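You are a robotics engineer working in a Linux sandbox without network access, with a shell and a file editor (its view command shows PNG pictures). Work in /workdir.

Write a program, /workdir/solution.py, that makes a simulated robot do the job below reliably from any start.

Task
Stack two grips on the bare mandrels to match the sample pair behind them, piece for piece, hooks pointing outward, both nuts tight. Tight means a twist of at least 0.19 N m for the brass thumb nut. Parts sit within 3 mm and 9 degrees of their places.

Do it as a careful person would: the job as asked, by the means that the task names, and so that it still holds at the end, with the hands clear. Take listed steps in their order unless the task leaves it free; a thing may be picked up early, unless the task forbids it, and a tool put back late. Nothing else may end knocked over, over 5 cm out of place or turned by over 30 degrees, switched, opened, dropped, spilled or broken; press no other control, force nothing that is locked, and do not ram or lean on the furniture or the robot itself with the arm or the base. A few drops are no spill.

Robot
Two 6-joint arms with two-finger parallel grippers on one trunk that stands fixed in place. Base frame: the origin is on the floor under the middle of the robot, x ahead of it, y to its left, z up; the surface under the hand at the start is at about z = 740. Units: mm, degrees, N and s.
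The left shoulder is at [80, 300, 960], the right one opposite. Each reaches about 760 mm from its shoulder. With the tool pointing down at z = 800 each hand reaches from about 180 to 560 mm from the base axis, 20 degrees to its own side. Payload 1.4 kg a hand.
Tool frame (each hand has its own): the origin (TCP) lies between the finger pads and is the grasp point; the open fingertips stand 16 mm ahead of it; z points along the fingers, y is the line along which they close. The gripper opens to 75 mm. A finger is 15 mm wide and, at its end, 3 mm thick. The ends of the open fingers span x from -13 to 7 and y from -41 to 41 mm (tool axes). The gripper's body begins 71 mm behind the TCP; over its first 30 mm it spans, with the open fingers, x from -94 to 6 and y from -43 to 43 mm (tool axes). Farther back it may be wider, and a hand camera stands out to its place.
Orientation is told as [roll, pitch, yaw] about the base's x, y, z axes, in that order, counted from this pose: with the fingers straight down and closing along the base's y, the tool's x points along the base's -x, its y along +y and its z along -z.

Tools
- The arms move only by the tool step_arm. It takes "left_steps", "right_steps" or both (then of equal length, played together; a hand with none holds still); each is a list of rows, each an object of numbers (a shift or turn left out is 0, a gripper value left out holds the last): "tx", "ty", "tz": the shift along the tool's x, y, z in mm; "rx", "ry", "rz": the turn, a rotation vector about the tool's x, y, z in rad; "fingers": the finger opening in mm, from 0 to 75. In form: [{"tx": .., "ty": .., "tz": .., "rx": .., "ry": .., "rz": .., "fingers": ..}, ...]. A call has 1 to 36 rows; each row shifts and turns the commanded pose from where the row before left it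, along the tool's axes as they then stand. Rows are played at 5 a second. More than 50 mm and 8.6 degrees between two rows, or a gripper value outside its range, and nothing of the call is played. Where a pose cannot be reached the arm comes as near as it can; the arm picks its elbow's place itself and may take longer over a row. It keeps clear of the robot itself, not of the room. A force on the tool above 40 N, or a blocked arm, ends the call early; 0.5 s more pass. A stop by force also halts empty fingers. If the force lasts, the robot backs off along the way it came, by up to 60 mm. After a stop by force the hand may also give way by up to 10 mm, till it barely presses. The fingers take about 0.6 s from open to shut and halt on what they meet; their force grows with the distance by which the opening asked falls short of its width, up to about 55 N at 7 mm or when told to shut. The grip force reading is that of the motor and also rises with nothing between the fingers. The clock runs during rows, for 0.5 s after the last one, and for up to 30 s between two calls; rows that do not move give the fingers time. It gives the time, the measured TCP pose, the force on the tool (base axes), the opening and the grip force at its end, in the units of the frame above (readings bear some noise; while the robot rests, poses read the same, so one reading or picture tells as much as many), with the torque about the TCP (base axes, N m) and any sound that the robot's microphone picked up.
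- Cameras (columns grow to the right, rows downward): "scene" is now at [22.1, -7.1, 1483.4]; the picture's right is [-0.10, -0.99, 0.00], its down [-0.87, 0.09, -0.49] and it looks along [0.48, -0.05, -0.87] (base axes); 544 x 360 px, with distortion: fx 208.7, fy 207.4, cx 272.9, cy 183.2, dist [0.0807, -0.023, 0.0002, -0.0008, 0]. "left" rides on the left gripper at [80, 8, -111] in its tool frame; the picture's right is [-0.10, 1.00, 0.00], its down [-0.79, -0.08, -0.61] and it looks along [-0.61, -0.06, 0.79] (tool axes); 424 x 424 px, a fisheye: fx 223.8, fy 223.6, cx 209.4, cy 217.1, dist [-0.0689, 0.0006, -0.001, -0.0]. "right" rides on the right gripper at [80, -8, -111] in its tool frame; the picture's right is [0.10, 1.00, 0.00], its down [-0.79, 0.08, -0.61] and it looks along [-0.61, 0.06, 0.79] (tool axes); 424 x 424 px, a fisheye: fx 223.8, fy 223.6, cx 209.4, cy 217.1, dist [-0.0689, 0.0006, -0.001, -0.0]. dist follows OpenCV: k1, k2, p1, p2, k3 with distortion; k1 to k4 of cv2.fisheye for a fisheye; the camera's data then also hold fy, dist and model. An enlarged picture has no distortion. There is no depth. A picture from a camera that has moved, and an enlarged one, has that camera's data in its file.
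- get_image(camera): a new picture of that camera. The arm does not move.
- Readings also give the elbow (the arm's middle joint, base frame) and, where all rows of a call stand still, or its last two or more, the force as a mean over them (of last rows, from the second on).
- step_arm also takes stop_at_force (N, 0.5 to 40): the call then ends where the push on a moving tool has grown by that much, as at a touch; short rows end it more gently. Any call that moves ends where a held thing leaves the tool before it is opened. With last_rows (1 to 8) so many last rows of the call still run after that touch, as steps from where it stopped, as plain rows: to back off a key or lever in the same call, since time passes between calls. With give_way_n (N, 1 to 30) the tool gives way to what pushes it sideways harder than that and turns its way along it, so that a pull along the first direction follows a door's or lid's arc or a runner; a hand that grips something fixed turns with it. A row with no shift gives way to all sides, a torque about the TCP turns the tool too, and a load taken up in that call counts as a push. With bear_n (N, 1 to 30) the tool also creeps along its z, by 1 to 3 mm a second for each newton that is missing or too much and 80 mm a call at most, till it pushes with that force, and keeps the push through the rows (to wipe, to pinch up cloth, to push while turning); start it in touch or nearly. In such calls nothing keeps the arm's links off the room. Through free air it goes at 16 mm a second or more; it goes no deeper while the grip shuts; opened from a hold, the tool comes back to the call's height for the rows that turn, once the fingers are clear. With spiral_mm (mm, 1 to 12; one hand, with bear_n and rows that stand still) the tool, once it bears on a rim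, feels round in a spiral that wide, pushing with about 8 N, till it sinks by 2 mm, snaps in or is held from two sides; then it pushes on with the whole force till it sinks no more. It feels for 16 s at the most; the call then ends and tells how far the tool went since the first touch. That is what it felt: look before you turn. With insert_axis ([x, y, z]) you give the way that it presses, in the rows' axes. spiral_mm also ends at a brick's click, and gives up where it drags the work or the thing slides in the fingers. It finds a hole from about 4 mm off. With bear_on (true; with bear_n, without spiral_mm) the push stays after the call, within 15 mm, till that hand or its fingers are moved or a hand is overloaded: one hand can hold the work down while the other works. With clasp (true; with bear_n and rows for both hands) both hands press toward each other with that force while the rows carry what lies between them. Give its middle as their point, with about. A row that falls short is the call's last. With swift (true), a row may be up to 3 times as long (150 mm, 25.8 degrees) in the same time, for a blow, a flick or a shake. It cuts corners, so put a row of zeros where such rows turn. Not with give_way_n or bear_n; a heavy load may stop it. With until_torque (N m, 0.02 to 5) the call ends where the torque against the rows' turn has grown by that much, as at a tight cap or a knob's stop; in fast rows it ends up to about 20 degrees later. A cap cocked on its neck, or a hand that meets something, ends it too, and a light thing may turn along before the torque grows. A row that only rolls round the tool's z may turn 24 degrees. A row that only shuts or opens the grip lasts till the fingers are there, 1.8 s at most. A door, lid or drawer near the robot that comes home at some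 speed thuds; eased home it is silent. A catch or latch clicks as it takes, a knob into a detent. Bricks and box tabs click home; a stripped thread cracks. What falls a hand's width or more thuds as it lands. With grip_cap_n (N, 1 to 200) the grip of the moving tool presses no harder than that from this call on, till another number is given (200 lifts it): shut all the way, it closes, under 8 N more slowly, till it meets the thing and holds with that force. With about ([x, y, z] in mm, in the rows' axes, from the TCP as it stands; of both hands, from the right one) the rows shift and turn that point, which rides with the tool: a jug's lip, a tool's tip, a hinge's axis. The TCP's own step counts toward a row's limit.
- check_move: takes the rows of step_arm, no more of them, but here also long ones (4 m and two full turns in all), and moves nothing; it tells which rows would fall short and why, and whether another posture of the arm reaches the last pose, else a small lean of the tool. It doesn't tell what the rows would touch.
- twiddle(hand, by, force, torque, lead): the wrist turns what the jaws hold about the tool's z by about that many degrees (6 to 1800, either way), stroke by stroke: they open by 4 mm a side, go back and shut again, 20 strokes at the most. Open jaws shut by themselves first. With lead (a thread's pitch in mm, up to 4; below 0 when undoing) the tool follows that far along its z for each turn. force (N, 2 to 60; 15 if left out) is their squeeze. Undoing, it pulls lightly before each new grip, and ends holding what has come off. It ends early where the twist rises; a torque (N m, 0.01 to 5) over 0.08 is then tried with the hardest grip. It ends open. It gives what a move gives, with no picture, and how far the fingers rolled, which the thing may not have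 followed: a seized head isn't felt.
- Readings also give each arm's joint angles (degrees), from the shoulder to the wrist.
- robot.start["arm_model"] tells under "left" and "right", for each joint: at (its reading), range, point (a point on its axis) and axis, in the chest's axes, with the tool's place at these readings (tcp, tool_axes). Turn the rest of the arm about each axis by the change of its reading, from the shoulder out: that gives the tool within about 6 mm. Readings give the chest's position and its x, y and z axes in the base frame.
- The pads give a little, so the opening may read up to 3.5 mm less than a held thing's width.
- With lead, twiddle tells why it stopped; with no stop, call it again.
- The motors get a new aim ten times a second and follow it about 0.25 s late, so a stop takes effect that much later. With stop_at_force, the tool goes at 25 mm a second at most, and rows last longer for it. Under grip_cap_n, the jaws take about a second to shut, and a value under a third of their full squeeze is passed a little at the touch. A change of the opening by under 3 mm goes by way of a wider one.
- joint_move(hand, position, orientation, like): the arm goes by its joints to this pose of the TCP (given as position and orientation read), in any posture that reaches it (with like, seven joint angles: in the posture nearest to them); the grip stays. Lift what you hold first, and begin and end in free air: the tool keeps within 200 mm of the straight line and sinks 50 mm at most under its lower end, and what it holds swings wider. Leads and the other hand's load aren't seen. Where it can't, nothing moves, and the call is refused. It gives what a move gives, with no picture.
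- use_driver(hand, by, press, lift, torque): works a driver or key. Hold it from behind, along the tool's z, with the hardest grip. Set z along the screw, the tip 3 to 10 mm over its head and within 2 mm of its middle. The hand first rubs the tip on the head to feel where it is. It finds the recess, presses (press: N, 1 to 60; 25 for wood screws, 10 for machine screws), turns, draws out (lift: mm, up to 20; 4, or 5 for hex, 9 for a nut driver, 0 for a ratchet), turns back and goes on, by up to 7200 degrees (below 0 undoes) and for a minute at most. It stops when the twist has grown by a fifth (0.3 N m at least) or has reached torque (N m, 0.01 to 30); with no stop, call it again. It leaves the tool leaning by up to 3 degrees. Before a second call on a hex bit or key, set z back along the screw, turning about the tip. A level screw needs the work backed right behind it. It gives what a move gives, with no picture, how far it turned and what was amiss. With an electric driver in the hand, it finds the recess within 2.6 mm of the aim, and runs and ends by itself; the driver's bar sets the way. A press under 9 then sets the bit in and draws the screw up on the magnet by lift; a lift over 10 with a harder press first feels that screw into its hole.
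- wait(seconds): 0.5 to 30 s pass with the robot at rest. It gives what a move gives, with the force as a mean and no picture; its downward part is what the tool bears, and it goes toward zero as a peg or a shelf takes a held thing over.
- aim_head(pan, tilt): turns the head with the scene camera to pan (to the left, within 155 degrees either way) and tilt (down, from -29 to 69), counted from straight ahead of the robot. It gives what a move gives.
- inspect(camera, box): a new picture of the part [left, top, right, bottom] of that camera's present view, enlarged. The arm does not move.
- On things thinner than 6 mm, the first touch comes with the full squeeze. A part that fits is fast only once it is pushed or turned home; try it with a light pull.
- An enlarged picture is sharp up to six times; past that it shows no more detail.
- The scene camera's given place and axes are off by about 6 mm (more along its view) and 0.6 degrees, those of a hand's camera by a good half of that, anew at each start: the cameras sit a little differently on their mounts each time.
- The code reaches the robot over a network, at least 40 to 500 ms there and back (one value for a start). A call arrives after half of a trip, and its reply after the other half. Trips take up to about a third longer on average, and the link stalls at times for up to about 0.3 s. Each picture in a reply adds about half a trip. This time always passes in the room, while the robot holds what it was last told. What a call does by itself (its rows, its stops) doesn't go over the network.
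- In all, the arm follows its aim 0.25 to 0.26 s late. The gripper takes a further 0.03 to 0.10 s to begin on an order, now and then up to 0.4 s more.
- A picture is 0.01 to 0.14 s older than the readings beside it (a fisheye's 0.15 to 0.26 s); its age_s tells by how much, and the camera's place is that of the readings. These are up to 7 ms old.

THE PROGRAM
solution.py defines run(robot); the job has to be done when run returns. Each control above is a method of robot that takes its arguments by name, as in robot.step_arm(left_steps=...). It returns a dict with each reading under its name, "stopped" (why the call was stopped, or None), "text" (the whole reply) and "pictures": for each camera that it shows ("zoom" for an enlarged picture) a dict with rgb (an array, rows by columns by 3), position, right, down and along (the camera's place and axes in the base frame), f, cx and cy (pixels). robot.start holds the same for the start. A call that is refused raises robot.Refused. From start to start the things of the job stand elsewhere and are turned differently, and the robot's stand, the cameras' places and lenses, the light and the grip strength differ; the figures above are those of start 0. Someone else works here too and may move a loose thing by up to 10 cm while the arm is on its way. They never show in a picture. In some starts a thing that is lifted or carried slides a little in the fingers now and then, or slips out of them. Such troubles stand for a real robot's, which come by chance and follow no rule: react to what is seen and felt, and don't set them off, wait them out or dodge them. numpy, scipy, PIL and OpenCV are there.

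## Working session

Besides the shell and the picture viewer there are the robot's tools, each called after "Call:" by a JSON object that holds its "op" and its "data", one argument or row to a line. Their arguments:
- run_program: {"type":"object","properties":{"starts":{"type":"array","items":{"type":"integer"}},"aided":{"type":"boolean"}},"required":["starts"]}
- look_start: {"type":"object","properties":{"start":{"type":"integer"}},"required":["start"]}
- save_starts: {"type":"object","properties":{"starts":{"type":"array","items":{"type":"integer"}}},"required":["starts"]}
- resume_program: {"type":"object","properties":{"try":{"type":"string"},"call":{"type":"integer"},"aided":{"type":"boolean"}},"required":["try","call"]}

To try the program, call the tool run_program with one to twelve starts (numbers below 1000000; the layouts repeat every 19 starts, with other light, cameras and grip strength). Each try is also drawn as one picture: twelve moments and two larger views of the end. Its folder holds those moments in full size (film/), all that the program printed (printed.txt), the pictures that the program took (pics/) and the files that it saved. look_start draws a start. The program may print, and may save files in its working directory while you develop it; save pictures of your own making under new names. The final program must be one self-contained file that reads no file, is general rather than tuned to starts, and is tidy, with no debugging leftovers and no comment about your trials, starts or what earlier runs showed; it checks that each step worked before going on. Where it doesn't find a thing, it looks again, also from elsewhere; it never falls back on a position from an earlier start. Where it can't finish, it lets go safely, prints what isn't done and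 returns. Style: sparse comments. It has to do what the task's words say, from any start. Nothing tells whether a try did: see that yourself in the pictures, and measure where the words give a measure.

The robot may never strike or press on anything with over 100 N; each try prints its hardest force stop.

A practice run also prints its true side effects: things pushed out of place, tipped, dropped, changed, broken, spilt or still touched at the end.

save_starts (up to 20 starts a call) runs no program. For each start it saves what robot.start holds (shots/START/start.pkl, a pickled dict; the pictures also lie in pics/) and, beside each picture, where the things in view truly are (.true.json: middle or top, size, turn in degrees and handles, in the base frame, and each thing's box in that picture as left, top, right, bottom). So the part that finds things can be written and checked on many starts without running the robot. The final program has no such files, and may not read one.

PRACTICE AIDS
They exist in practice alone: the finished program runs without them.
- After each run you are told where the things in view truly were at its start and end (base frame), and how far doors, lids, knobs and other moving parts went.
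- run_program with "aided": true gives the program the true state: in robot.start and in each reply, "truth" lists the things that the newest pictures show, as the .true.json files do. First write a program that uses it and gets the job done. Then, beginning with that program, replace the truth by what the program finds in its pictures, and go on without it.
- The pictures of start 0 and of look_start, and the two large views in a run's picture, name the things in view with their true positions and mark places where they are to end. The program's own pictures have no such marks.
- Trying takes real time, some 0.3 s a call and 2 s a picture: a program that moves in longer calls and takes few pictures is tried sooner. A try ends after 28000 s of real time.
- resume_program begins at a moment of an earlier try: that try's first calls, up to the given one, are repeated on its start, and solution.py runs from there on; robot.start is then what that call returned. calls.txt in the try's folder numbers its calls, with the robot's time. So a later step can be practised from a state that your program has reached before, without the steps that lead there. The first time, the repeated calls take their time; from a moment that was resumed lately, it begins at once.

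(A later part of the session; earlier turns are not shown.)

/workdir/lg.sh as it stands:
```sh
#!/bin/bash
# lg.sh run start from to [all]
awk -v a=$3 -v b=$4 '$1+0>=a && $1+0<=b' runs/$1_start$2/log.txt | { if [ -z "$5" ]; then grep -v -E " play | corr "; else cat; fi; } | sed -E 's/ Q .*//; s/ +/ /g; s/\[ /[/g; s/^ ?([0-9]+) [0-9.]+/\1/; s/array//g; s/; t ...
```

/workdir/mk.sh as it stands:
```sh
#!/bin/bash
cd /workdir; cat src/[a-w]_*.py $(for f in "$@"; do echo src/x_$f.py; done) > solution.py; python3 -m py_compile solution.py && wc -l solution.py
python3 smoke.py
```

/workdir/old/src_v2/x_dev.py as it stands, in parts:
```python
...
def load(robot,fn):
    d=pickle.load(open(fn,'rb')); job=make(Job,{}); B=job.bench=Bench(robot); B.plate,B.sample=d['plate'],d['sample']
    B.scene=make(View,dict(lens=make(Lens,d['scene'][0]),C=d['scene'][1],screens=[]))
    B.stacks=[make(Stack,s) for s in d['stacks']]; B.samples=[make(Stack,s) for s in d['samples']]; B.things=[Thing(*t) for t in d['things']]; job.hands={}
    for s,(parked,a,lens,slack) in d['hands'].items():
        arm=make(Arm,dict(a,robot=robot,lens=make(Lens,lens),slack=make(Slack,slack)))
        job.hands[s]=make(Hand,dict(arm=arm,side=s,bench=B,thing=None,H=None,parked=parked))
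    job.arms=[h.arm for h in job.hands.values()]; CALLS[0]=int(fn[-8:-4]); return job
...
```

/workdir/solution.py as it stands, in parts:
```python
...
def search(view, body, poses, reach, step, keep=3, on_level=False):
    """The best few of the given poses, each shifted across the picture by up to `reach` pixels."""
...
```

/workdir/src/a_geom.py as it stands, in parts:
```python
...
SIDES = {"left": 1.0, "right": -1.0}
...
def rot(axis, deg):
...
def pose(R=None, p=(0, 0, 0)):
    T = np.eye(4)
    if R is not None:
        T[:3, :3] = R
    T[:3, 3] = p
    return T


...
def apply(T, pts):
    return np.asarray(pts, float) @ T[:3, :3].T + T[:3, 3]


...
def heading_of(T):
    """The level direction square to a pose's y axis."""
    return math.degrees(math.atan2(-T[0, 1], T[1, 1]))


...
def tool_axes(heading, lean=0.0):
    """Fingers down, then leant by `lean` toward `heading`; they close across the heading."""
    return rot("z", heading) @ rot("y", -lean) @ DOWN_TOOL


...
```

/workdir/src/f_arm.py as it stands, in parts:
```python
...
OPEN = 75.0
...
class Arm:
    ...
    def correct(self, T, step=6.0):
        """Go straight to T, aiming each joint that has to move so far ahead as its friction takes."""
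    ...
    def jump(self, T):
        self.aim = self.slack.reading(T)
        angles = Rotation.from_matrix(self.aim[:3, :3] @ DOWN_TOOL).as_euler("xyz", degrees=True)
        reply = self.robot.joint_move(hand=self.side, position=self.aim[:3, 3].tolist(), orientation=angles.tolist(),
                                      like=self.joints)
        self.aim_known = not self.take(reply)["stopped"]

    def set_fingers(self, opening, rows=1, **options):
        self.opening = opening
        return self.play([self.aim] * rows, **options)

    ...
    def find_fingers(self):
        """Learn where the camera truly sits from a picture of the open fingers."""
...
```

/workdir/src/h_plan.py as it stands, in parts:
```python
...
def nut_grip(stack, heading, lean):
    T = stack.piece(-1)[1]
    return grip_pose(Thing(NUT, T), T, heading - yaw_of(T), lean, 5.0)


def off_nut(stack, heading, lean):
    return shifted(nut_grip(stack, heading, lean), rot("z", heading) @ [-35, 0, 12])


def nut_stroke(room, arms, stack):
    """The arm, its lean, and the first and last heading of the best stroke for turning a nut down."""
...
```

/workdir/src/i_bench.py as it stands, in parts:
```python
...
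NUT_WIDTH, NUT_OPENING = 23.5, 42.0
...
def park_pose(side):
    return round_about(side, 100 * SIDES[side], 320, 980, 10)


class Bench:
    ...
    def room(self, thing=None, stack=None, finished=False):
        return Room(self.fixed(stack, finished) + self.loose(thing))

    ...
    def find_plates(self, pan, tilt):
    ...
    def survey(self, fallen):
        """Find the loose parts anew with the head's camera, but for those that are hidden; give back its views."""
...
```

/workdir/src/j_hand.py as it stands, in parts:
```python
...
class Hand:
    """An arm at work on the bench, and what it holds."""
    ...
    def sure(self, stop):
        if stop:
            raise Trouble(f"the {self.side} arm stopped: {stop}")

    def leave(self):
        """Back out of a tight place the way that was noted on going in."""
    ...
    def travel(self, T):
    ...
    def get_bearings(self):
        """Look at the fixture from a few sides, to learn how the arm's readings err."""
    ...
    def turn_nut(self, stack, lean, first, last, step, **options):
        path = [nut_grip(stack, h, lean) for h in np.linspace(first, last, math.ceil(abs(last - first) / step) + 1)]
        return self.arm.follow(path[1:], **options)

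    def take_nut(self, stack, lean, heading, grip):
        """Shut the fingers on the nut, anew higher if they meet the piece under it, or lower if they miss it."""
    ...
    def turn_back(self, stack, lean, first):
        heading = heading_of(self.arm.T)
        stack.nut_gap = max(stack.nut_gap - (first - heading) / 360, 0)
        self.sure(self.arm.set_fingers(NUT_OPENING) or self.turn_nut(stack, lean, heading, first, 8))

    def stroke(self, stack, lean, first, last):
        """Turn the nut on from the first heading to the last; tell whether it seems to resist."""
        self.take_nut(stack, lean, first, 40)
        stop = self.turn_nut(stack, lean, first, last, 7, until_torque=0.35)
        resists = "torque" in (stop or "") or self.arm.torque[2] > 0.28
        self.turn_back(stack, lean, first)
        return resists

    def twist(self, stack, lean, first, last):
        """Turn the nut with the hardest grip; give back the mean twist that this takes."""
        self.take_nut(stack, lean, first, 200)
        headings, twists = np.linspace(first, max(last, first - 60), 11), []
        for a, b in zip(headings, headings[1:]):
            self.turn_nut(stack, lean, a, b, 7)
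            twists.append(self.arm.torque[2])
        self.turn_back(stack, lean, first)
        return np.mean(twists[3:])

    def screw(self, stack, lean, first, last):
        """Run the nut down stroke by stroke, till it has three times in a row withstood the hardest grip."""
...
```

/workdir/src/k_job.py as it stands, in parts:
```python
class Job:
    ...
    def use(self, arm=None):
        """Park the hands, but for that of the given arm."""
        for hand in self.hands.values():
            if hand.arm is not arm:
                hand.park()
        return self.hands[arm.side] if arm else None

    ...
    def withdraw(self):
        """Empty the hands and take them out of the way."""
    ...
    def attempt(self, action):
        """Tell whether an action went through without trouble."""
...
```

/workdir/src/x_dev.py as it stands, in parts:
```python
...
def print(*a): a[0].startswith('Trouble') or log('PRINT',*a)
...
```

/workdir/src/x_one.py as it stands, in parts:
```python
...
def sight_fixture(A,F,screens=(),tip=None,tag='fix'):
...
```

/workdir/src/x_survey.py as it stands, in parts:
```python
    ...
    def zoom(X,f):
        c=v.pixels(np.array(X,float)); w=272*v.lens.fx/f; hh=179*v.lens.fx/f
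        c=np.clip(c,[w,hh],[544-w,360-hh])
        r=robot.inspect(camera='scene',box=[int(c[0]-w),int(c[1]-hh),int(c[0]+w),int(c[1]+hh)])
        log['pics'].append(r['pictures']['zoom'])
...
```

View /tmp/all.png

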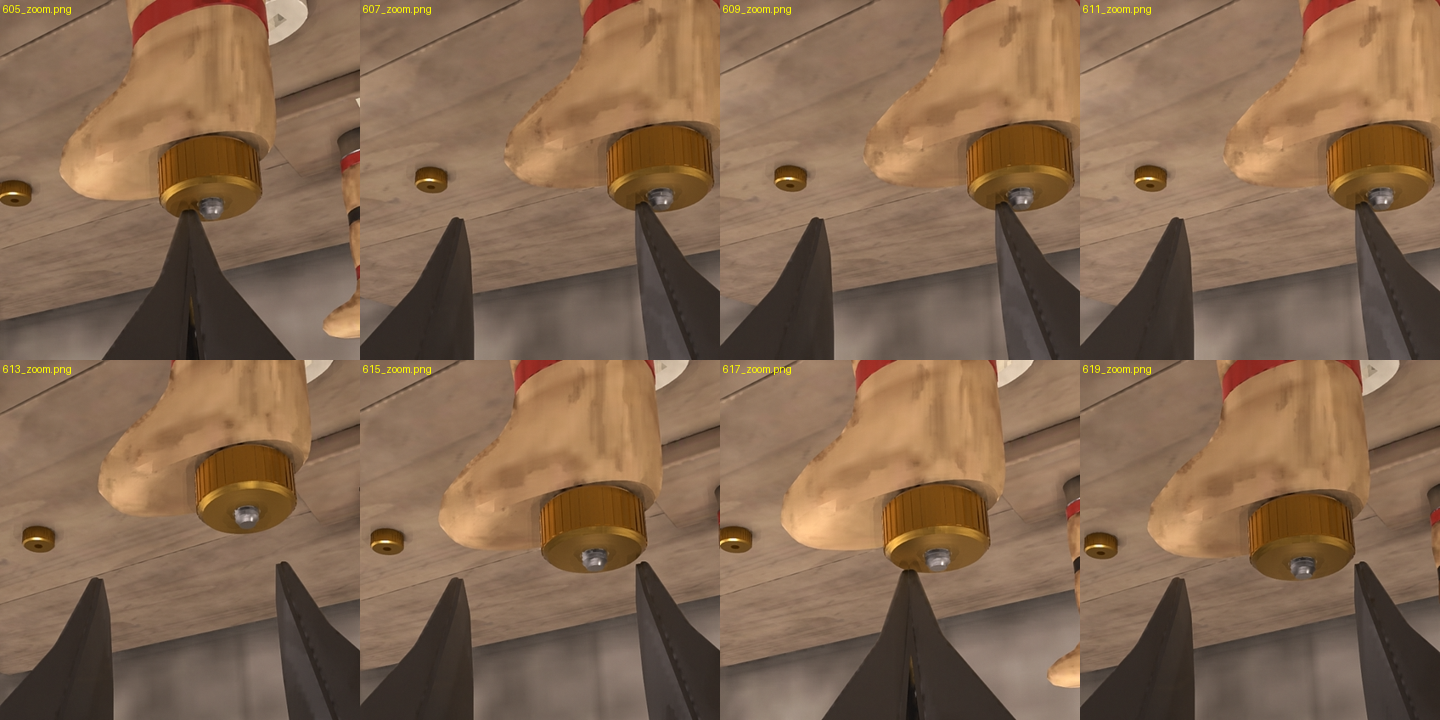

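```bash
cd /workdir && export OMP_NUM_THREADS=1 && python3 - <<'E'
p='src/j_hand.py'
s=open(p).read()
a='''        heading = heading_of(self.arm.T)
        stack.nut_gap = max(stack.nut_gap - (first - heading) / 360, 0)
        self.sure(self.arm.set_fingers(NUT_OPENING) or self.turn_nut(stack, lean, heading, first, 8))
'''
b='''        arm, heading = self.arm, heading_of(self.arm.T)
        stack.nut_gap = max(stack.nut_gap - (first - heading) / 360, 0)
        self.sure(arm.set_fingers(NUT_OPENING))
        if not arm.aim_known:
            arm.jump(arm.T)
        self.sure(self.turn_nut(stack, lean, heading, first, 8))
'''
assert s.count(a)==1; s=s.replace(a,b)
a='''            self.turn_nut(stack, lean, a, b, 7)
            twists.append(self.arm.torque[2])
'''
b='''            self.sure(self.turn_nut(stack, lean, a, b, 7))
            twists.append(self.arm.torque[2])
        self.arm.aim_known = False      # opening under strain shifts the commanded pose
'''
assert s.count(a)==1; s=s.replace(a,b)
open(p,'w').write(s)
E
cat > src/x_retw.py <<'E'

def old_turn_back(self, stack, lean, first):
    heading = heading_of(self.arm.T)
    stack.nut_gap = max(stack.nut_gap - (first - heading) / 360, 0)
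    self.sure(self.arm.set_fingers(NUT_OPENING) or self.turn_nut(stack, lean, heading, first, 8))
new_turn_back=Hand.turn_back
def _run(robot):
    robot.step_arm(left_steps=[dict(tz=-12,fingers=0)]*4)
    r=robot.step_arm(left_steps=[dict(fingers=75)]*3,right_steps=[dict(fingers=75)]*3)
    robot.start=dict(r,pictures={s:robot.get_image(camera=s)['pictures'][s] for s in SIDES})
    job=Job(robot); B=job.bench
    for hand in job.hands.values():
        hand.arm.find_fingers()
    robot.step_arm(left_steps=[dict(tz=-12,fingers=75)]*4)
    for hand in job.hands.values():
        hand.arm.jump(park_pose(hand.side)); hand.parked=True
    B.find_plates(0,58)
    B.stacks[0].count=4; B.stacks[1].count=8; S=B.stacks[1]
    B.survey(False)
    for arm in job.arms: job.use(arm).get_bearings()
    for arm in job.arms:
        for name,f in (('old',old_turn_back),('new',new_turn_back))*2:
            Hand.turn_back=f; S.tight=False; S.nut_gap=0.0
            st=nut_stroke(B.room(None,S),[arm],S)
            if st is None: continue
            log('TRY',name,arm.side)
            arm.aim_known=False
            if not job.attempt(lambda:job.use(arm).screw(S,*st[1:])): job.attempt(job.withdraw)
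    job.withdraw()
E
./mk.sh run dev go retw
```

```text
2448 solution.py
undefined: set()
unknown attrs: set()
smoke ok
   0    0.0 /tmp/smoke
```

Call:
{"op": "resume_program", "data": {
  "try": "040_start92",
  "call": 550,
  "aided": true
}}

```text
start 92: the program ran to its end; ended at 1722 s after 448 calls; force stops 0; side effects: none; picture: runs/045_start92/film.png
truly, at the start (base frame, mm): brass ferrule middle [542.0, 451.0, 748.0], turned -128.0 degrees; black horn ring middle [417.0, 194.0, 744.0], turned 139.0 degrees; white bone ring middle [618.0, 24.0, 744.0], turned 108.0 degrees; dark grip block middle [388.0, -39.0, 760.0], turned 38.0 degrees; white bone ring middle [602.0, -265.0, 744.0], turned 146.0 degrees; black horn ring middle [400.0, 285.0, 744.0], turned -35.0 degrees; dark hooked pommel middle [376.0, 553.0, 756.0], turned 178.0 degrees; brass end ring middle [493.0, -148.0, 744.0], turned -161.0 degrees; steel ferrule middle [413.0, 106.0, 748.0], turned 108.0 degrees; red resin ring middle [512.0, -68.0, 744.0], turned -101.0 degrees; pale grip block middle [334.0, 355.0, 754.0], turned 143.0 degrees; black horn ring middle [346.0, 104.0, 744.0], turned 44.0 degrees; pale grip block middle [546.0, 283.0, 754.0], turned -173.0 degrees; red resin ring middle [307.0, -91.0, 744.0], turned -39.0 degrees; pale hooked pommel middle [489.0, 360.0, 756.0], turned -89.0 degrees; brass thumb nut middle [382.0, -282.0, 746.0], turned -97.0 degrees
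truly, at the end (base frame, mm): brass ferrule middle [495.0, 160.0, 764.0], turned 90.0 degrees; black horn ring middle [417.0, 194.0, 744.0], turned 139.0 degrees; white bone ring middle [618.0, 24.0, 744.0], turned 108.0 degrees; dark grip block middle [495.0, 160.0, 808.0], turned -89.0 degrees; white bone ring middle [495.0, 160.0, 784.0], turned -90.0 degrees; black horn ring middle [495.0, 160.0, 776.0], turned -90.0 degrees; dark hooked pommel middle [376.0, 553.0, 756.0], turned 178.0 degrees; brass end ring middle [493.0, -148.0, 744.0], turned -161.0 degrees; steel ferrule middle [495.0, 40.0, 764.0], turned 90.0 degrees; red resin ring middle [495.0, 40.0, 776.0], turned -90.0 degrees; pale grip block middle [495.0, 40.0, 830.0], turned 87.0 degrees; black horn ring middle [495.0, 40.0, 812.0], turned 90.0 degrees; pale grip block middle [495.0, 40.0, 794.0], turned 90.0 degrees; red resin ring middle [495.0, 40.0, 848.0], turned -92.0 degrees; pale hooked pommel middle [494.0, 27.0, 868.0], turned -93.0 degrees; brass thumb nut middle [495.0, 40.0, 890.0], turned 27.0 degrees
```

```bash
cd /workdir && cp old/final_v2.py solution.py && cat > tw.py <<'E'
import sys,glob,re
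for f in sorted(glob.glob('runs/%s*/log.txt'%sys.argv[1])):
    L=open(f).read().splitlines(); print('==',f)
    for i,l in enumerate(L):
        if 'TWIST' in l: print('   ',l[:4],l.split()[-1],re.sub(' +',' ',re.search(r'lag .*?\] \[.*?\]',L[i-1])[0]))
        elif re.search('TRY|TROUBLE|CRASH|SCREW|END',l) or '!!' in l and 'torque' not in l: print(l[:130])
E
python3 tw.py 045
```

```text
== runs/045_start92/log.txt
  34 1116.2 TRY old left
  36 1128.0 SCREW left right (35, 35, -95)
      60 0.11 lag [1.2 1.3 1.9] [-0.1 -0.4 0.2]
      78 0.66 lag [1. 1.5 1. ] [0. 0.1 0.7]
      91 0.63 lag [1.1 3.2 2.1] [-0. -0.1 0.9]
     105 0.61 lag [0.4 2. 1.1] [-0.3 0.3 1. ]
 107 1226.8 TRY new left
 107 1226.8 SCREW left right (35, 35, -95)
     132 0.58 lag [0.4 1. 0.8] [-0.1 0.1 -0. ]
     146 0.66 lag [0.2 2.3 1.1] [ 0. 0. -0.]
     161 0.71 lag [0.4 2. 1. ] [-0.1 -0.1 0.1]
 163 1301.4 TRY old left
 163 1301.4 SCREW left right (35, 35, -95)
     191 0.67 lag [-0.2 1.1 1.6] [-0.3 -0.1 0.6]
     204 0.66 lag [0.5 0.7 1.8] [-0.4 -0.1 0.5]
     217 0.59 lag [0.8 2.3 2.6] [-0.5 -0.4 0.8]
 219 1381.1 TRY new left
 219 1381.1 SCREW left right (35, 35, -95)
     243 0.58 lag [0.9 2.8 1.5] [-0.3 0.1 -0. ]
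     258 0.58 lag [1.2 1.6 1. ] [-0. 0. 0.]
     274 0.67 lag [-0.1 0.7 1.7] [-0.3 -0.3 -0.3]
 276 1457.2 TRY old right
 277 1463.9 SCREW right right (35, 90, -15)
     301 0.61 lag [1.6 0.9 3.7] [ 0.2 -0.4 -0.4]
     316 0.67 lag [-0. -0.2 2.3] [-0.2 -0.6 -0.1]
 328 1530.2    !! None stopped in row 1 (right hand): the held thing left the tool; the commanded pose is now the measured one
 328 1530.2 TROUBLE the right arm stopped: stopped in row 1 (right hand): the held thing left the tool; the commanded pose is now 
 333 1543.2 TRY new right
 333 1543.2 SCREW right right (35, 90, -15)
     362 0.65 lag [-1. 0.5 2.7] [-0.2 -0.4 -0.3]
     377 0.68 lag [-0.5 0.2 1.6] [-0.1 -0.4 -0.1]
 384 1609.4    !! None stopped in row 1 (right hand): the held thing left the tool; the commanded pose is now the measured one
 384 1609.4 TROUBLE the right arm stopped: stopped in row 1 (right hand): the held thing left the tool; the commanded pose is now 
 389 1622.2 TRY old right
 389 1622.2 SCREW right right (35, 90, -15)
 407 1651.4    !! None stopped in row 1 (right hand): the held thing left the tool; the commanded pose is now the measured one
 407 1651.4 TROUBLE the right arm stopped: stopped in row 1 (right hand): the held thing left the tool; the commanded pose is now 
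 412 1664.7 TRY new right
 412 1664.7 SCREW right right (35, 90, -15)
     436 0.57 lag [-1.5 1.3 1.8] [ 0. -0.2 -0.2]
 443 1708.7    !! None stopped in row 1 (right hand): the held thing left the tool; the commanded pose is now the measured one
 443 1708.7 TROUBLE the right arm stopped: stopped in row 1 (right hand): the held thing left the tool; the commanded pose is now 
 448 1721.6 END real 1731 [(4, False), (8, False)]
```

```bash
cd /workdir && W=130 ./lg.sh 045 92 0 80 all | grep -v corr; python3 - <<'E'
import glob,pickle
for f in sorted(glob.glob('/workdir/runs/045_start92/k*.pkl'))[:5]: print(f)
E
cat runs/045_start92/printed.txt | head; ls runs/045_start92/pics | grep true | head -50 | tr '\n' ' '
```

```text
0 /workdir/runs/045_start92
19 SURVEY 4 missing [('white', 'ring')] [('dark pommel', 382, 554, 55), ('brass ring', 493, -147, 47), ('brass nut', 685, -213, 47
21 play l 23 T [340.8 171.6 986.1] lag [-0.2 0.1 1.1] [-0.1 -0. -0.1] F [-3.2 1.5 -2.5] Mz -0.01 w 75.0
22 fixture True 0.54 (first 0.50 n5) off [-2. 11.4 -5.8 1.3 0.9 1.3] ['d0001']
23 play l 12 T [455.4 211.8 960.8] lag [-0.7 -1.5 0.8] [0.1 -0.3 0.1] F [1.3 -1.3 -0.4] Mz 0.03 w 75.0
24 fixture True 0.54 (first 0.54 n1) off [-2.7 -0. -3.5 0.6 0.9 0.5] ['d0002']
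25 play l 19 T [385.3 57.5 961.9] lag [0.7 0.4 1.8] [-0.2 0.2 -0.3] F [1.8 -2.2 1.6] Mz 0.00 w 75.0
26 fixture True 0.58 (first 0.58 n1) off [3.5 -1.7 4.7 -0. -0.4 -0. ] ['d0003']
27 play l 27 T [3.6 617.2 978.2] lag [-0.8 2.1 -1.9] [-0.2 0.2 -0.2] F [0.7 5.3 2.2] Mz 0.12 w 75.0
29 play r 27 T [326.9 -54.5 987.5] lag [0.6 0.4 2.5] [0.2 -0.1 0.1] F [-1.4 -2.2 -0.7] Mz 0.06 w 75.1
30 fixture True 0.52 (first 0.52 n5) off [-1.8 2. 1.3 3.5 2.4 -4. ] ['d0004']
31 play r 14 T [313.8 29.1 963. ] lag [-1. -0.3 3.1] [0. 0.3 0.3] F [0. 1.6 1.3] Mz 0.04 w 75.1
32 fixture True 0.53 (first 0.53 n5) off [-1.2 1.4 2.1 0.8 0.3 -0.3] ['d0005']
33 play r 20 T [409.1 -72.3 958.6] lag [-0.3 1.2 -1.4] [-0.6 0.1 -0. ] F [4.2 1. 1.1] Mz -0.01 w 75.1
34 fixture True 0.53 (first 0.53 n1) off [0.4 0.8 0.6 0.2 0.3 0.1] ['d0006']
34 TRY old left
36 play r 47 T [4.6 -615.4 979.6] lag [0.1 -0.3 -0.4] [0.5 -0.1 0.5] F [1.2 2.1 -2.1] Mz 0.09 w 75.1
36 SCREW left right (35, 35, -95)
38 play l 29 T [461.2 61.4 916.4] lag [0.9 0.2 -1.5] [-0.3 -0. 0.1] F [-5.7 4. -0.4] Mz -0.01 w 42.2
39 fixture True 0.58 (first 0.58 n1) off [0.6 -4.3 0.9 -0.5 -0.2 -0.1] ['d0007']
40 play l 7 T [489.2 45.5 905. ] lag [-0.2 1.5 1.6] [-0.3 -0.1 0.1] F [-1.7 1.9 1.5] Mz -0.02 w 42.2
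41 play l 9 T [491.9 38.1 907.4] lag [1. 0.7 1.5] [-0.3 -0.2 -0.1] F [-7.3 7.6 -2.7] Mz -0.07 w 42.2
42 play l 1 T [492. 38.3 908.2] lag [1.1 0.9 2.3] [-0.1 -0.1 -0.1] F [1.4 -2.1 2.5] Mz 0.00 w 24.0
43 !! None stopped in row 3 (left hand): the torque grew by the amount asked
43 play l 19 T [493.1 40.7 907.8] lag [0. 0. 0.] [0. 0. 0.] F [-1.3 1.7 -0.9] Mz 0.02 w 23.4
44 play l 1 T [492.8 40.8 908.1] lag [-0.3 0.1 0.3] [0. -0. 0.1] F [-1.2 1.6 -0.2] Mz -0.06 w 41.7
45 play l 2 T [492. 38.7 909.1] lag [1.2 1.2 3.3] [-0.2 -0.3 0.2] F [-8. 8.6 -2. ] Mz -0.08 w 41.7
45 stroke True gap 0.00
46 play l 1 T [491.4 35.9 906.9] lag [0.9 0.3 3.6] [-0.4 -0.5 0.3] F [1.4 -0.5 0.5] Mz -0.03 w 41.7
47 play l 1 T [490.7 38.7 904. ] lag [0.2 -0.3 2.9] [-0.2 -0.2 0.2] F [-4.2 3. -1.7] Mz -0.03 w 41.7
48 play l 1 T [491.4 38.1 904.1] lag [0.9 -0.9 3. ] [-0.2 -0.2 0.4] F [-1.8 2.1 0.1] Mz -0.01 w 23.9
49 play l 1 T [491.2 38.4 904.8] lag [0.7 0.3 -1. ] [-0. -0.4 1.1] F [8.1 -8.3 2.6] Mz 0.20 w 23.9
50 play l 1 T [491.7 39.5 904.1] lag [1.4 1. -1.7] [0.1 -0.2 1.5] F [2.2 -3.1 -0.2] Mz 0.10 w 23.9
51 play l 1 T [491.4 40. 904.2] lag [1.4 0.9 -1.6] [0.1 -0.4 1.3] F [8. -6.6 2. ] Mz 0.16 w 23.9
52 play l 1 T [491.7 41.1 904.2] lag [1.7 1.4 -1.7] [-0. -0.1 1. ] F [7.6 -5.9 0.8] Mz 0.15 w 23.9
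53 play l 1 T [491.6 42. 903.8] lag [1.8 1.7 -2. ] [-0. -0. 1.] F [4.1 -4.2 1.9] Mz 0.12 w 23.9
54 play l 1 T [491.5 42.3 903.1] lag [1.7 1.4 -2.8] [0. 0.2 1.3] F [-3.7 1.2 -0.1] Mz 0.17 w 23.9
55 play l 1 T [491.1 42. 903.4] lag [1.3 0.5 -2.3] [0.1 0.1 1.5] F [3.3 -1.8 -0.5] Mz 0.10 w 23.9
56 play l 1 T [491.6 43.2 903.5] lag [1.6 1.1 -2.3] [-0. 0.1 1.1] F [3. -3.1 0.5] Mz 0.13 w 23.9
57 play l 1 T [491.5 43.4 903.5] lag [1.4 0.7 -2.3] [0. 0.2 1.1] F [4.3 -3.2 0.4] Mz 0.03 w 23.9
58 play l 1 T [491.7 43.9 903.2] lag [1.5 0.6 -2.6] [0.1 0.2 1.4] F [1.9 -0.8 0.1] Mz 0.08 w 23.9
59 play l 1 T [491.3 43.8 905.4] lag [1.1 0.5 -0.4] [-0.1 -0.1 1. ] F [-0.6 0.4 0. ] Mz 0.04 w 41.5
60 play l 8 T [492.1 38.7 907.8] lag [1.2 1.3 1.9] [-0.1 -0.4 0.2] F [-0.1 0.2 -0.1] Mz -0.04 w 41.5
60 TWIST 0.11
61 play l 1 T [492.3 38.2 907.9] lag [1.4 0.8 2. ] [-0.1 -0.2 0.1] F [0.4 -0.6 0.1] Mz 0.04 w 23.7
62 !! None stopped in row 13 (left hand): the torque grew by the amount asked
62 play l 19 T [494.9 43.2 907. ] lag [0. 0. 0.] [0. 0. 0.] F [0.8 -1.4 1. ] Mz -0.04 w 23.7
63 play l 1 T [494.8 43.2 906.7] lag [-0.1 0. -0.3] [-0.1 0.2 0.3] F [1.1 -0.5 0.5] Mz -0.01 w 41.7
64 play l 10 T [492.3 40.8 908.3] lag [1.4 3.4 2.4] [-0.2 0.2 0.7] F [7.2 -7.4 2. ] Mz -0.08 w 41.7
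64 stroke True gap 0.00
65 play l 1 T [490.5 37.7 906. ] lag [1.2 2.5 2.4] [-0.3 0.4 1.1] F [5.3 -5. 1.1] Mz -0.01 w 41.7
66 play l 1 T [490.5 37. 905.7] lag [1.2 1.8 2.2] [-0.2 0.3 1. ] F [1.2 -1.4 1.7] Mz 0.06 w 23.3
67 play l 1 T [491.3 38.9 905.8] lag [0.8 1. 0.1] [-0.6 -1. 3.1] F [6.1 -7.5 4.3] Mz 0.63 w 23.6
68 play l 1 T [490.8 39.9 906.1] lag [0.6 1.4 0.3] [-0.7 -0.5 3.4] F [6.4 -9.3 1.6] Mz 0.77 w 23.6
69 play l 1 T [488.9 37.9 905.6] lag [-1. -1.2 -0. ] [-0.4 -0.4 3. ] F [7. -8.4 1. ] Mz 0.60 w 23.6
70 play l 1 T [491.4 41.1 905.2] lag [1.5 1.5 -0.5] [-0.2 -0.4 2.9] F [4.1 -4.7 2. ] Mz 0.37 w 23.4
71 play l 1 T [491.6 41.2 904.7] lag [1.8 0.9 -1. ] [-0.7 -0.6 4.2] F [-2.1 -0.8 0.7] Mz 0.75 w 23.2
72 play l 1 T [490.7 41.9 904.5] lag [1. 1.1 -1.2] [-0.8 -0.3 4.2] F [-5.3 1.1 0. ] Mz 0.80 w 23.2
73 play l 1 T [491.8 42.6 904.6] lag [2.1 1.1 -1.2] [-0.7 -0.5 4. ] F [-3.2 -0.1 -0.6] Mz 0.53 w 23.4
74 play l 1 T [493.2 42.7 905.2] lag [3.3 0.6 -0.6] [-0.7 -0.4 4.1] F [3.3 -4. 0.5] Mz 0.62 w 23.7
75 play l 1 T [494. 42.8 904.9] lag [4. 0.1 -0.8] [-1. -0.5 4.8] F [7.3 -7. 0.1] Mz 0.86 w 24.0
76 play l 1 T [493. 43.9 904.5] lag [2.8 0.6 -1.3] [-0.7 -0.3 4.4] F [-4.8 0.2 -0.6] Mz 0.66 w 23.8
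77 play l 1 T [492. 43.1 904.3] lag [1.7 -0.2 -1.5] [-0.2 -0.2 1.9] F [1.6 -1.4 0.1] Mz 0.11 w 41.9
78 play l 7 T [491.8 38.9 906.9] lag [1. 1.5 1. ] [0. 0.1 0.7] F [0.4 0.8 0.1] Mz 0.02 w 41.9
78 TWIST 0.66
79 play l 1 T [492.4 38.5 904.6] lag [1.6 1.1 -1.3] [-0.3 -0. 0.9] F [0.8 -1.7 -0.1] Mz 0.10 w 23.5
80 play l 1 T [493. 39.7 905.1] lag [2.6 1.7 -0.6] [-0.6 -1. 3.5] F [7.3 -9.2 2.3] Mz 0.78 w 23.7
```

```bash
cd /workdir && export OMP_NUM_THREADS=1 && python3 - <<'E'
import glob,pickle,sys
sys.path.insert(0,'.')
import __main__
exec(open('old/final_v2.py').read())
for d in sorted(glob.glob('runs/039_start8*'))+sorted(glob.glob('runs/034_start*')):
    fs=sorted(glob.glob(d+'/k*_held.pkl'))
    if not fs: continue
    try: k=pickle.load(open(fs[-1],'rb'))
    except Exception as e: print(d,e); continue
    print(fs[-1])
    for t in k['truth'] or []:
        if 'nut' in t['name'] and t['centre'][2]<895: print('   ',{a:b for a,b in t.items() if a not in('box','boxes')})
E
cat > solution.py <<'E'
def run(robot):
    def say(tag):
        r = robot.get_image(camera="left")
        print(tag, r["t"], [(t["name"][:10], t["centre"], t["yaw"], t["tilt"], t.get("foot_top_z")) for t in r["truth"] if t["centre"][2] > 860 and abs(t["centre"][1] - 35) < 15])
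    say("start")
    print([t for t in robot.get_image(camera="left")["truth"] if "nut" in t["name"]])
    robot.step_arm(left_steps=[dict(tz=-12, fingers=0)] * 4)
    say("lifted")
    for _ in range(3):
        robot.wait(seconds=25)
        say("waited")
E
```

```text
runs/039_start82/k0902_held.pkl
    {'name': 'brass thumb nut', 'centre': [495.0, -110.0, 890.0], 'size': [25.0, 25.0, 12.0], 'yaw': -99.0, 'tilt': 0, 'foot_top_z': [884.0, 896.0]}
runs/039_start84/k0750_held.pkl
    {'name': 'brass thumb nut', 'centre': [495.0, -60.0, 890.0], 'size': [25.0, 25.0, 12.0], 'yaw': 44.0, 'tilt': 0, 'foot_top_z': [884.0, 896.0]}
runs/039_start89/k0972_held.pkl
runs/034_start56/k0744_held.pkl
runs/034_start57/k1108_held.pkl
    {'name': 'brass thumb nut', 'centre': [495.0, 60.0, 890.0], 'size': [25.0, 25.0, 12.0], 'yaw': -43.0, 'tilt': 0, 'foot_top_z': [884.0, 896.0]}
runs/034_start62/k0872_held.pkl
    {'name': 'brass thumb nut', 'centre': [495.0, -60.0, 890.0], 'size': [25.0, 25.0, 12.0], 'yaw': 149.0, 'tilt': 0, 'foot_top_z': [884.0, 896.0]}
runs/034_start63/k0852_held.pkl
    {'name': 'brass thumb nut', 'centre': [495.0, -110.0, 890.0], 'size': [25.0, 25.0, 12.0], 'yaw': -123.0, 'tilt': 0, 'foot_top_z': [884.0, 896.0]}
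runs/034_start64/k0741_held.pkl
runs/034_start65/k0808_held.pkl
    {'name': 'brass thumb nut', 'centre': [495.0, -60.0, 890.0], 'size': [25.0, 25.0, 12.0], 'yaw': 42.0, 'tilt': 0, 'foot_top_z': [884.0, 896.0]}
runs/034_start66/k0778_held.pkl
    {'name': 'brass thumb nut', 'centre': [495.0, -110.0, 890.0], 'size': [25.0, 25.0, 12.0], 'yaw': 89.0, 'tilt': 0, 'foot_top_z': [884.0, 896.0]}
runs/034_start67/k0791_held.pkl
runs/034_start68/k0745_held.pkl
runs/034_start69/k0754_held.pkl
```

Call:
{"op": "resume_program", "data": {
  "try": "040_start92",
  "call": 550,
  "aided": true
}}

```text
start 92: the program crashed; ended at 1049 s after 1 calls; force stops 0; side effects: gr nut a is still touched; picture: runs/046_start92/film.png
truly, at the start (base frame, mm): brass ferrule middle [542.0, 451.0, 748.0], turned -128.0 degrees; black horn ring middle [417.0, 194.0, 744.0], turned 139.0 degrees; white bone ring middle [618.0, 24.0, 744.0], turned 108.0 degrees; dark grip block middle [388.0, -39.0, 760.0], turned 38.0 degrees; white bone ring middle [602.0, -265.0, 744.0], turned 146.0 degrees; black horn ring middle [400.0, 285.0, 744.0], turned -35.0 degrees; dark hooked pommel middle [376.0, 553.0, 756.0], turned 178.0 degrees; brass end ring middle [493.0, -148.0, 744.0], turned -161.0 degrees; steel ferrule middle [413.0, 106.0, 748.0], turned 108.0 degrees; red resin ring middle [512.0, -68.0, 744.0], turned -101.0 degrees; pale grip block middle [334.0, 355.0, 754.0], turned 143.0 degrees; black horn ring middle [346.0, 104.0, 744.0], turned 44.0 degrees; pale grip block middle [546.0, 283.0, 754.0], turned -173.0 degrees; red resin ring middle [307.0, -91.0, 744.0], turned -39.0 degrees; pale hooked pommel middle [489.0, 360.0, 756.0], turned -89.0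 degrees; brass thumb nut middle [382.0, -282.0, 746.0], turned -97.0 degrees
truly, at the end (base frame, mm): brass ferrule middle [495.0, 160.0, 764.0], turned 90.0 degrees; black horn ring middle [417.0, 194.0, 744.0], turned 139.0 degrees; white bone ring middle [618.0, 24.0, 744.0], turned 108.0 degrees; dark grip block middle [495.0, 160.0, 808.0], turned -89.0 degrees; white bone ring middle [495.0, 160.0, 784.0], turned -90.0 degrees; black horn ring middle [495.0, 160.0, 776.0], turned -90.0 degrees; brass end ring middle [493.0, -148.0, 744.0], turned -161.0 degrees; steel ferrule middle [495.0, 40.0, 764.0], turned 90.0 degrees; red resin ring middle [495.0, 40.0, 776.0], turned -89.0 degrees; pale grip block middle [495.0, 40.0, 830.0], turned 88.0 degrees; black horn ring middle [495.0, 40.0, 812.0], turned 90.0 degrees; pale grip block middle [495.0, 40.0, 794.0], turned 90.0 degrees; red resin ring middle [495.0, 40.0, 848.0], turned -91.0 degrees; pale hooked pommel middle [495.0, 27.0, 868.0], turned -92.0 degrees; brass thumb nut middle [495.0, 40.0, 890.0], turned 171.0 degrees; brass thumb nut middle [684.0, -214.0, 746.0], turned -45.0 degrees
Traceback (most recent call last):
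  File "solution.py", line 5, in run
    say("start")
    ~~~^^^^^^^^^
  File "solution.py", line 4, in say
    print(tag, r["t"], [(t["name"][:10], t["centre"], t["yaw"], t["tilt"], t.get("foot_top_z")) for t in r["truth"] if t["centre"][2] > 860 and abs(t["centre"][1] - 35) < 15])
               ~^^^^^
KeyError: 't'
```

```bash
cd /workdir && export OMP_NUM_THREADS=1 && cat > src/x_retw2.py <<'E'

def _run(robot):
    robot.step_arm(left_steps=[dict(tz=-12,fingers=0)]*4)
    r=robot.step_arm(left_steps=[dict(fingers=75)]*3,right_steps=[dict(fingers=75)]*3)
    robot.start=dict(r,pictures={s:robot.get_image(camera=s)['pictures'][s] for s in SIDES})
    job=Job(robot); B=job.bench; h=job.hands['left']; arm=h.arm
    arm.find_fingers()
    robot.step_arm(left_steps=[dict(tz=-12,fingers=75)]*4)
    for hand in job.hands.values():
        hand.arm.jump(park_pose(hand.side)); hand.parked=True
    B.find_plates(0,58)
    B.stacks[0].count=4; B.stacks[1].count=8; S=B.stacks[1]; S.nut_gap=0.0
    def tr(tag):
        robot.get_image(camera='left'); log('TRUE',tag,[(t['name'][:10],t['centre'],t['yaw'],t['tilt']) for t in TRUTH[0] if t['centre'][2]>860 and abs(t['centre'][1]-35)<15])
    def look(tag):
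        arm.opening=OPEN
        h.travel(pose(tool_axes(-35,80),apply(S.foot,[0,0,170])+rot('z',-35)@[-25,0,0]))
        B.sight_fixture(arm)
        for k,z in enumerate((128,96,56,16)): cv2.imwrite('%s%d.png'%(tag,k),bgr(arm.zoom(apply(S.foot,[0,0,z]),22).rgb.astype(np.uint8)))
    h.get_bearings()
    job.attempt(lambda:look('a'))
    lean,first,last=35,35,-95; middle=-30
    arm.opening=NUT_OPENING
    h.travel(off_nut(S,middle,lean)); B.sight_fixture(arm); h.way_out=[off_nut(S,middle,lean)]
    arm.correct(nut_grip(S,middle,lean)); h.turn_nut(S,lean,middle,first,8)
    tr('before')
    S.nut_gap=2.0
    h.take_nut(S,lean,first,200); tr('gripped')
    for a in range(first,first-36,-6):
        h.turn_nut(S,lean,a,a-6,7); tr('turned')
    h.turn_back(S,lean,first); tr('back')
    for _ in range(2):
        h.stroke(S,lean,first,last); tr('stroke')
    h.turn_nut(S,lean,first,middle,8); h.leave()
    job.attempt(lambda:look('b'))
E
./mk.sh run dev go retw2
```

```text
2454 solution.py
undefined: set()
unknown attrs: set()
smoke ok
   0    0.0 /tmp/smoke
```

Call:
{"op": "resume_program", "data": {
  "try": "040_start92",
  "call": 550,
  "aided": true
}}

```text
start 92: the program ran to its end; ended at 1140 s after 70 calls; force stops 0; side effects: none; picture: runs/047_start92/film.png
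truly, at the start (base frame, mm): brass ferrule middle [542.0, 451.0, 748.0], turned -128.0 degrees; black horn ring middle [417.0, 194.0, 744.0], turned 139.0 degrees; white bone ring middle [618.0, 24.0, 744.0], turned 108.0 degrees; dark grip block middle [388.0, -39.0, 760.0], turned 38.0 degrees; white bone ring middle [602.0, -265.0, 744.0], turned 146.0 degrees; black horn ring middle [400.0, 285.0, 744.0], turned -35.0 degrees; dark hooked pommel middle [376.0, 553.0, 756.0], turned 178.0 degrees; brass end ring middle [493.0, -148.0, 744.0], turned -161.0 degrees; steel ferrule middle [413.0, 106.0, 748.0], turned 108.0 degrees; red resin ring middle [512.0, -68.0, 744.0], turned -101.0 degrees; pale grip block middle [334.0, 355.0, 754.0], turned 143.0 degrees; black horn ring middle [346.0, 104.0, 744.0], turned 44.0 degrees; pale grip block middle [546.0, 283.0, 754.0], turned -173.0 degrees; red resin ring middle [307.0, -91.0, 744.0], turned -39.0 degrees; pale hooked pommel middle [489.0, 360.0, 756.0], turned -89.0 degrees; brass thumb nut middle [382.0, -282.0, 746.0], turned -97.0 degrees
truly, at the end (base frame, mm): black horn ring middle [417.0, 194.0, 744.0], turned 139.0 degrees; white bone ring middle [618.0, 24.0, 744.0], turned 108.0 degrees; dark grip block middle [495.0, 160.0, 808.0], turned -89.0 degrees; brass end ring middle [493.0, -148.0, 744.0], turned -161.0 degrees; steel ferrule middle [495.0, 40.0, 764.0], turned 90.0 degrees; red resin ring middle [495.0, 40.0, 776.0], turned -89.0 degrees; pale grip block middle [495.0, 40.0, 830.0], turned 88.0 degrees; black horn ring middle [495.0, 40.0, 812.0], turned 90.0 degrees; pale grip block middle [495.0, 40.0, 794.0], turned 90.0 degrees; red resin ring middle [495.0, 40.0, 848.0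], turned -91.0 degrees; pale hooked pommel middle [495.0, 28.0, 868.0], turned -92.0 degrees; brass thumb nut middle [495.0, 40.0, 890.0], turned 171.0 degrees; brass thumb nut middle [684.0, -214.0, 746.0], turned -45.0 degrees; grip sample middle [733.0, 100.0, 819.0], turned -90.0 degrees
```

```bash
cd /workdir && cp old/final_v2.py solution.py; W=150 ./lg.sh 047 92 18 80 all | grep -v corr; ls runs/047_start92/*.png; python3 - <<'E'
import cv2,numpy as np,glob
ps=sorted(glob.glob('/workdir/runs/047_start92/[ab][0-3].png'))
if ps:
    im=[cv2.imread(p)[::-1,::-1] for p in ps]
    cv2.imwrite('/tmp/ab.png',np.vstack([np.hstack(im[i:i+4]) for i in range(0,len(im),4)]))
E
```

```text
18 play l 19 T [385.2 57.4 962. ] lag [0.6 0.3 2. ] [-0.1 0.1 -0.4] F [-0.3 -0.1 0.9] Mz -0.04 w 75.0
19 fixture True 0.59 (first 0.59 n1) off [2.9 -2.4 5.1 -0.3 -0.4 -0.2] ['d0003']
20 play l 21 T [474.8 54.6 928.3] lag [-0.3 -0.5 2.3] [-0.2 -0.1 -0.1] F [2.3 -2.4 -1.8] Mz 0.07 w 75.0
21 fixture True 0.50 (first 0.50 n1) off [4.6 -6.7 -0.2 -1.2 -0.7 0.3] ['d0004']
26 play l 13 T [460.8 63.4 919.9] lag [0.6 2.2 2. ] [-0.4 -0.3 0. ] F [-1.2 1.4 -1.9] Mz -0.07 w 42.1
27 fixture True 0.59 (first 0.59 n1) off [-0.2 -1.7 0.2 -0.2 -0.2 -0.2] ['d0005']
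28 play l 7 T [489.3 43.1 905.5] lag [-0.5 1.6 2.1] [-0.2 -0.2 -0.1] F [-7.5 4. -0.9] Mz -0.03 w 42.1
29 play l 9 T [491.2 39. 908.3] lag [0.3 1.5 2.5] [-0.1 -0.1 -0.2] F [3.7 -4.3 1.4] Mz -0.07 w 42.1
30 TRUE before [('pale hooke', [495.0, 27.0, 868.0], -92.0, 0), ('brass thum', [495.0, 40.0, 890.0], 171.0, 0)]
31 play l 1 T [492.1 37.6 907.1] lag [1.2 0.1 1.2] [-0.4 -0.2 -0.2] F [0.6 0. -0.1] Mz -0.02 w 23.8
32 TRUE gripped [('pale hooke', [495.0, 27.0, 868.0], -92.0, 0), ('brass thum', [495.0, 40.0, 890.0], 171.0, 0)]
33 play l 1 T [492.9 39.3 907.2] lag [2.4 1.3 -0.6] [-0.2 -0.8 1.9] F [4.1 -5.7 2. ] Mz 0.26 w 23.7
34 TRUE turned [('pale hooke', [495.0, 27.0, 868.0], -92.0, 0), ('brass thum', [495.0, 40.0, 890.0], 171.0, 0)]
35 play l 1 T [493.4 39.9 907.2] lag [3.2 1.4 -0.6] [-0.1 -0.9 2.1] F [4.4 -5. 1.7] Mz 0.39 w 23.5
36 TRUE turned [('pale hooke', [495.0, 27.0, 868.0], -92.0, 0), ('brass thum', [495.0, 40.0, 890.0], 171.0, 0)]
37 play l 1 T [492.6 40.6 907.3] lag [2.6 1.5 -0.4] [-0.6 -1.3 3. ] F [6.6 -7.4 2.8] Mz 0.68 w 23.6
38 TRUE turned [('pale hooke', [495.0, 27.0, 868.0], -92.0, 0), ('brass thum', [495.0, 40.0, 890.0], 171.0, 0)]
39 play l 1 T [492. 40.8 907. ] lag [2.2 1.2 -0.7] [-0.5 -0.9 3.5] F [4.8 -7.7 2.1] Mz 0.90 w 23.7
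40 TRUE turned [('pale hooke', [495.0, 27.0, 868.0], -92.0, 0), ('brass thum', [495.0, 40.0, 890.0], 171.0, 0)]
41 play l 1 T [491.6 41.2 906.8] lag [1.8 0.9 -1. ] [-0.6 -0.2 3. ] F [2.5 -4.1 1.9] Mz 0.52 w 23.7
42 TRUE turned [('pale hooke', [495.0, 27.0, 868.0], -92.0, 0), ('brass thum', [495.0, 40.0, 890.0], 171.0, 0)]
43 play l 1 T [490.1 40.5 906.9] lag [0.4 -0.3 -0.9] [-0.4 -0.2 2.8] F [6.2 -6. 1.5] Mz 0.76 w 23.7
44 TRUE turned [('pale hooke', [495.0, 27.0, 868.0], -92.0, 0), ('brass thum', [495.0, 40.0, 890.0], 171.0, 0)]
45 play l 1 T [489.7 42.1 906.2] lag [-0.1 1.3 -1.6] [0.4 0.1 0.7] F [0. 0.2 -0.1] Mz 0.11 w 42.6
46 play l 5 T [491.8 39.6 909.8] lag [0.9 2.1 2. ] [0. -0. -0.1] F [5.1 -5.8 2.4] Mz 0.02 w 42.6
47 TRUE back [('pale hooke', [495.0, 27.0, 868.0], -92.0, 0), ('brass thum', [495.0, 40.0, 890.0], 171.0, 0)]
48 play l 1 T [491.3 35.3 909.6] lag [0.7 0.5 3.8] [-0.2 -0.2 -0.2] F [3.9 -3. 1. ] Mz -0.04 w 42.6
49 play l 1 T [491.5 38.1 906.8] lag [0.7 -0.9 3.5] [-0.3 -0.1 -0.1] F [6.1 -5.4 1.9] Mz -0.01 w 42.6
50 play l 1 T [490.9 37.3 904.6] lag [0.1 -1.8 1.3] [-0.2 -0.2 -0.2] F [-7. 8. 0.2] Mz -0.06 w 24.1
51 !! None stopped in row 3 (left hand): the torque grew by the amount asked
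51 play l 19 T [491.4 40.3 904.3] lag [0. 0. 0.] [0. 0. 0.] F [-1.5 0.6 0.1] Mz 0.01 w 23.6
52 play l 1 T [492.1 39.9 906. ] lag [0.7 -0.3 1.7] [-0.1 -0.1 0.3] F [-1.6 0.9 -1. ] Mz -0.03 w 41.5
54 play l 2 T [490.8 39.6 909.1] lag [0. 2.1 1.3] [-0.3 0.1 0.2] F [-7.2 6.1 -2.7] Mz -0.07 w 41.5
54 stroke True gap 1.87
55 TRUE stroke [('pale hooke', [495.0, 28.0, 868.0], -92.0, 0), ('brass thum', [495.0, 40.0, 890.0], 171.0, 0)]
56 play l 1 T [491.7 37.7 908.7] lag [1.1 2. 2.4] [-0.3 0.1 0. ] F [3.8 -4.7 1.5] Mz 0.05 w 41.5
57 play l 1 T [492. 37.6 907.2] lag [1.4 1.9 0.9] [-0.1 -0.1 0.3] F [2.1 -1.8 1. ] Mz -0.04 w 24.1
58 !! None stopped in row 3 (left hand): the torque grew by the amount asked
58 play l 19 T [493.5 40.7 907. ] lag [0. 0. 0.] [0. 0. 0.] F [-2.3 2.4 -0.1] Mz 0.02 w 23.5
59 play l 1 T [493.5 40.7 907.2] lag [0. 0. 0.2] [-0.1 -0. -0.1] F [-0.1 -0.2 -0.7] Mz -0.04 w 41.7
61 play l 2 T [491.1 38.4 909. ] lag [0.2 0.9 1.2] [-0.2 -0.1 -0.2] F [-8.2 9. -3.3] Mz -0.08 w 41.7
61 stroke True gap 1.83
62 TRUE stroke [('pale hooke', [495.0, 28.0, 868.0], -92.0, 0), ('brass thum', [495.0, 40.0, 890.0], 171.0, 0)]
63 play l 9 T [489.3 43.2 905.9] lag [-1.3 -0.5 -1.8] [0.1 0.1 0.1] F [6.3 -4.5 0.7] Mz 0.12 w 41.7
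64 play l 6 T [460.3 60.9 915.8] lag [0.1 -0.2 -2. ] [0.2 0.3 0.2] F [1.6 -0.5 0.2] Mz 0.01 w 41.7
65 play l 12 T [475. 54.7 928.9] lag [-0. -0.5 2.9] [-0.3 -0.2 -0. ] F [-0.7 -0.3 2.3] Mz 0.00 w 74.7
66 fixture True 0.47 (first 0.47 n1) off [1.5 -1.5 -0.2 -0.6 -0.7 0.6] ['d0006']
70 END real 120 [(4, False), (8, False)]
runs/047_start92/a0.png
runs/047_start92/a1.png
runs/047_start92/a2.png
runs/047_start92/a3.png
runs/047_start92/b0.png
runs/047_start92/b1.png
runs/047_start92/b2.png
runs/047_start92/b3.png
runs/047_start92/film.png
```

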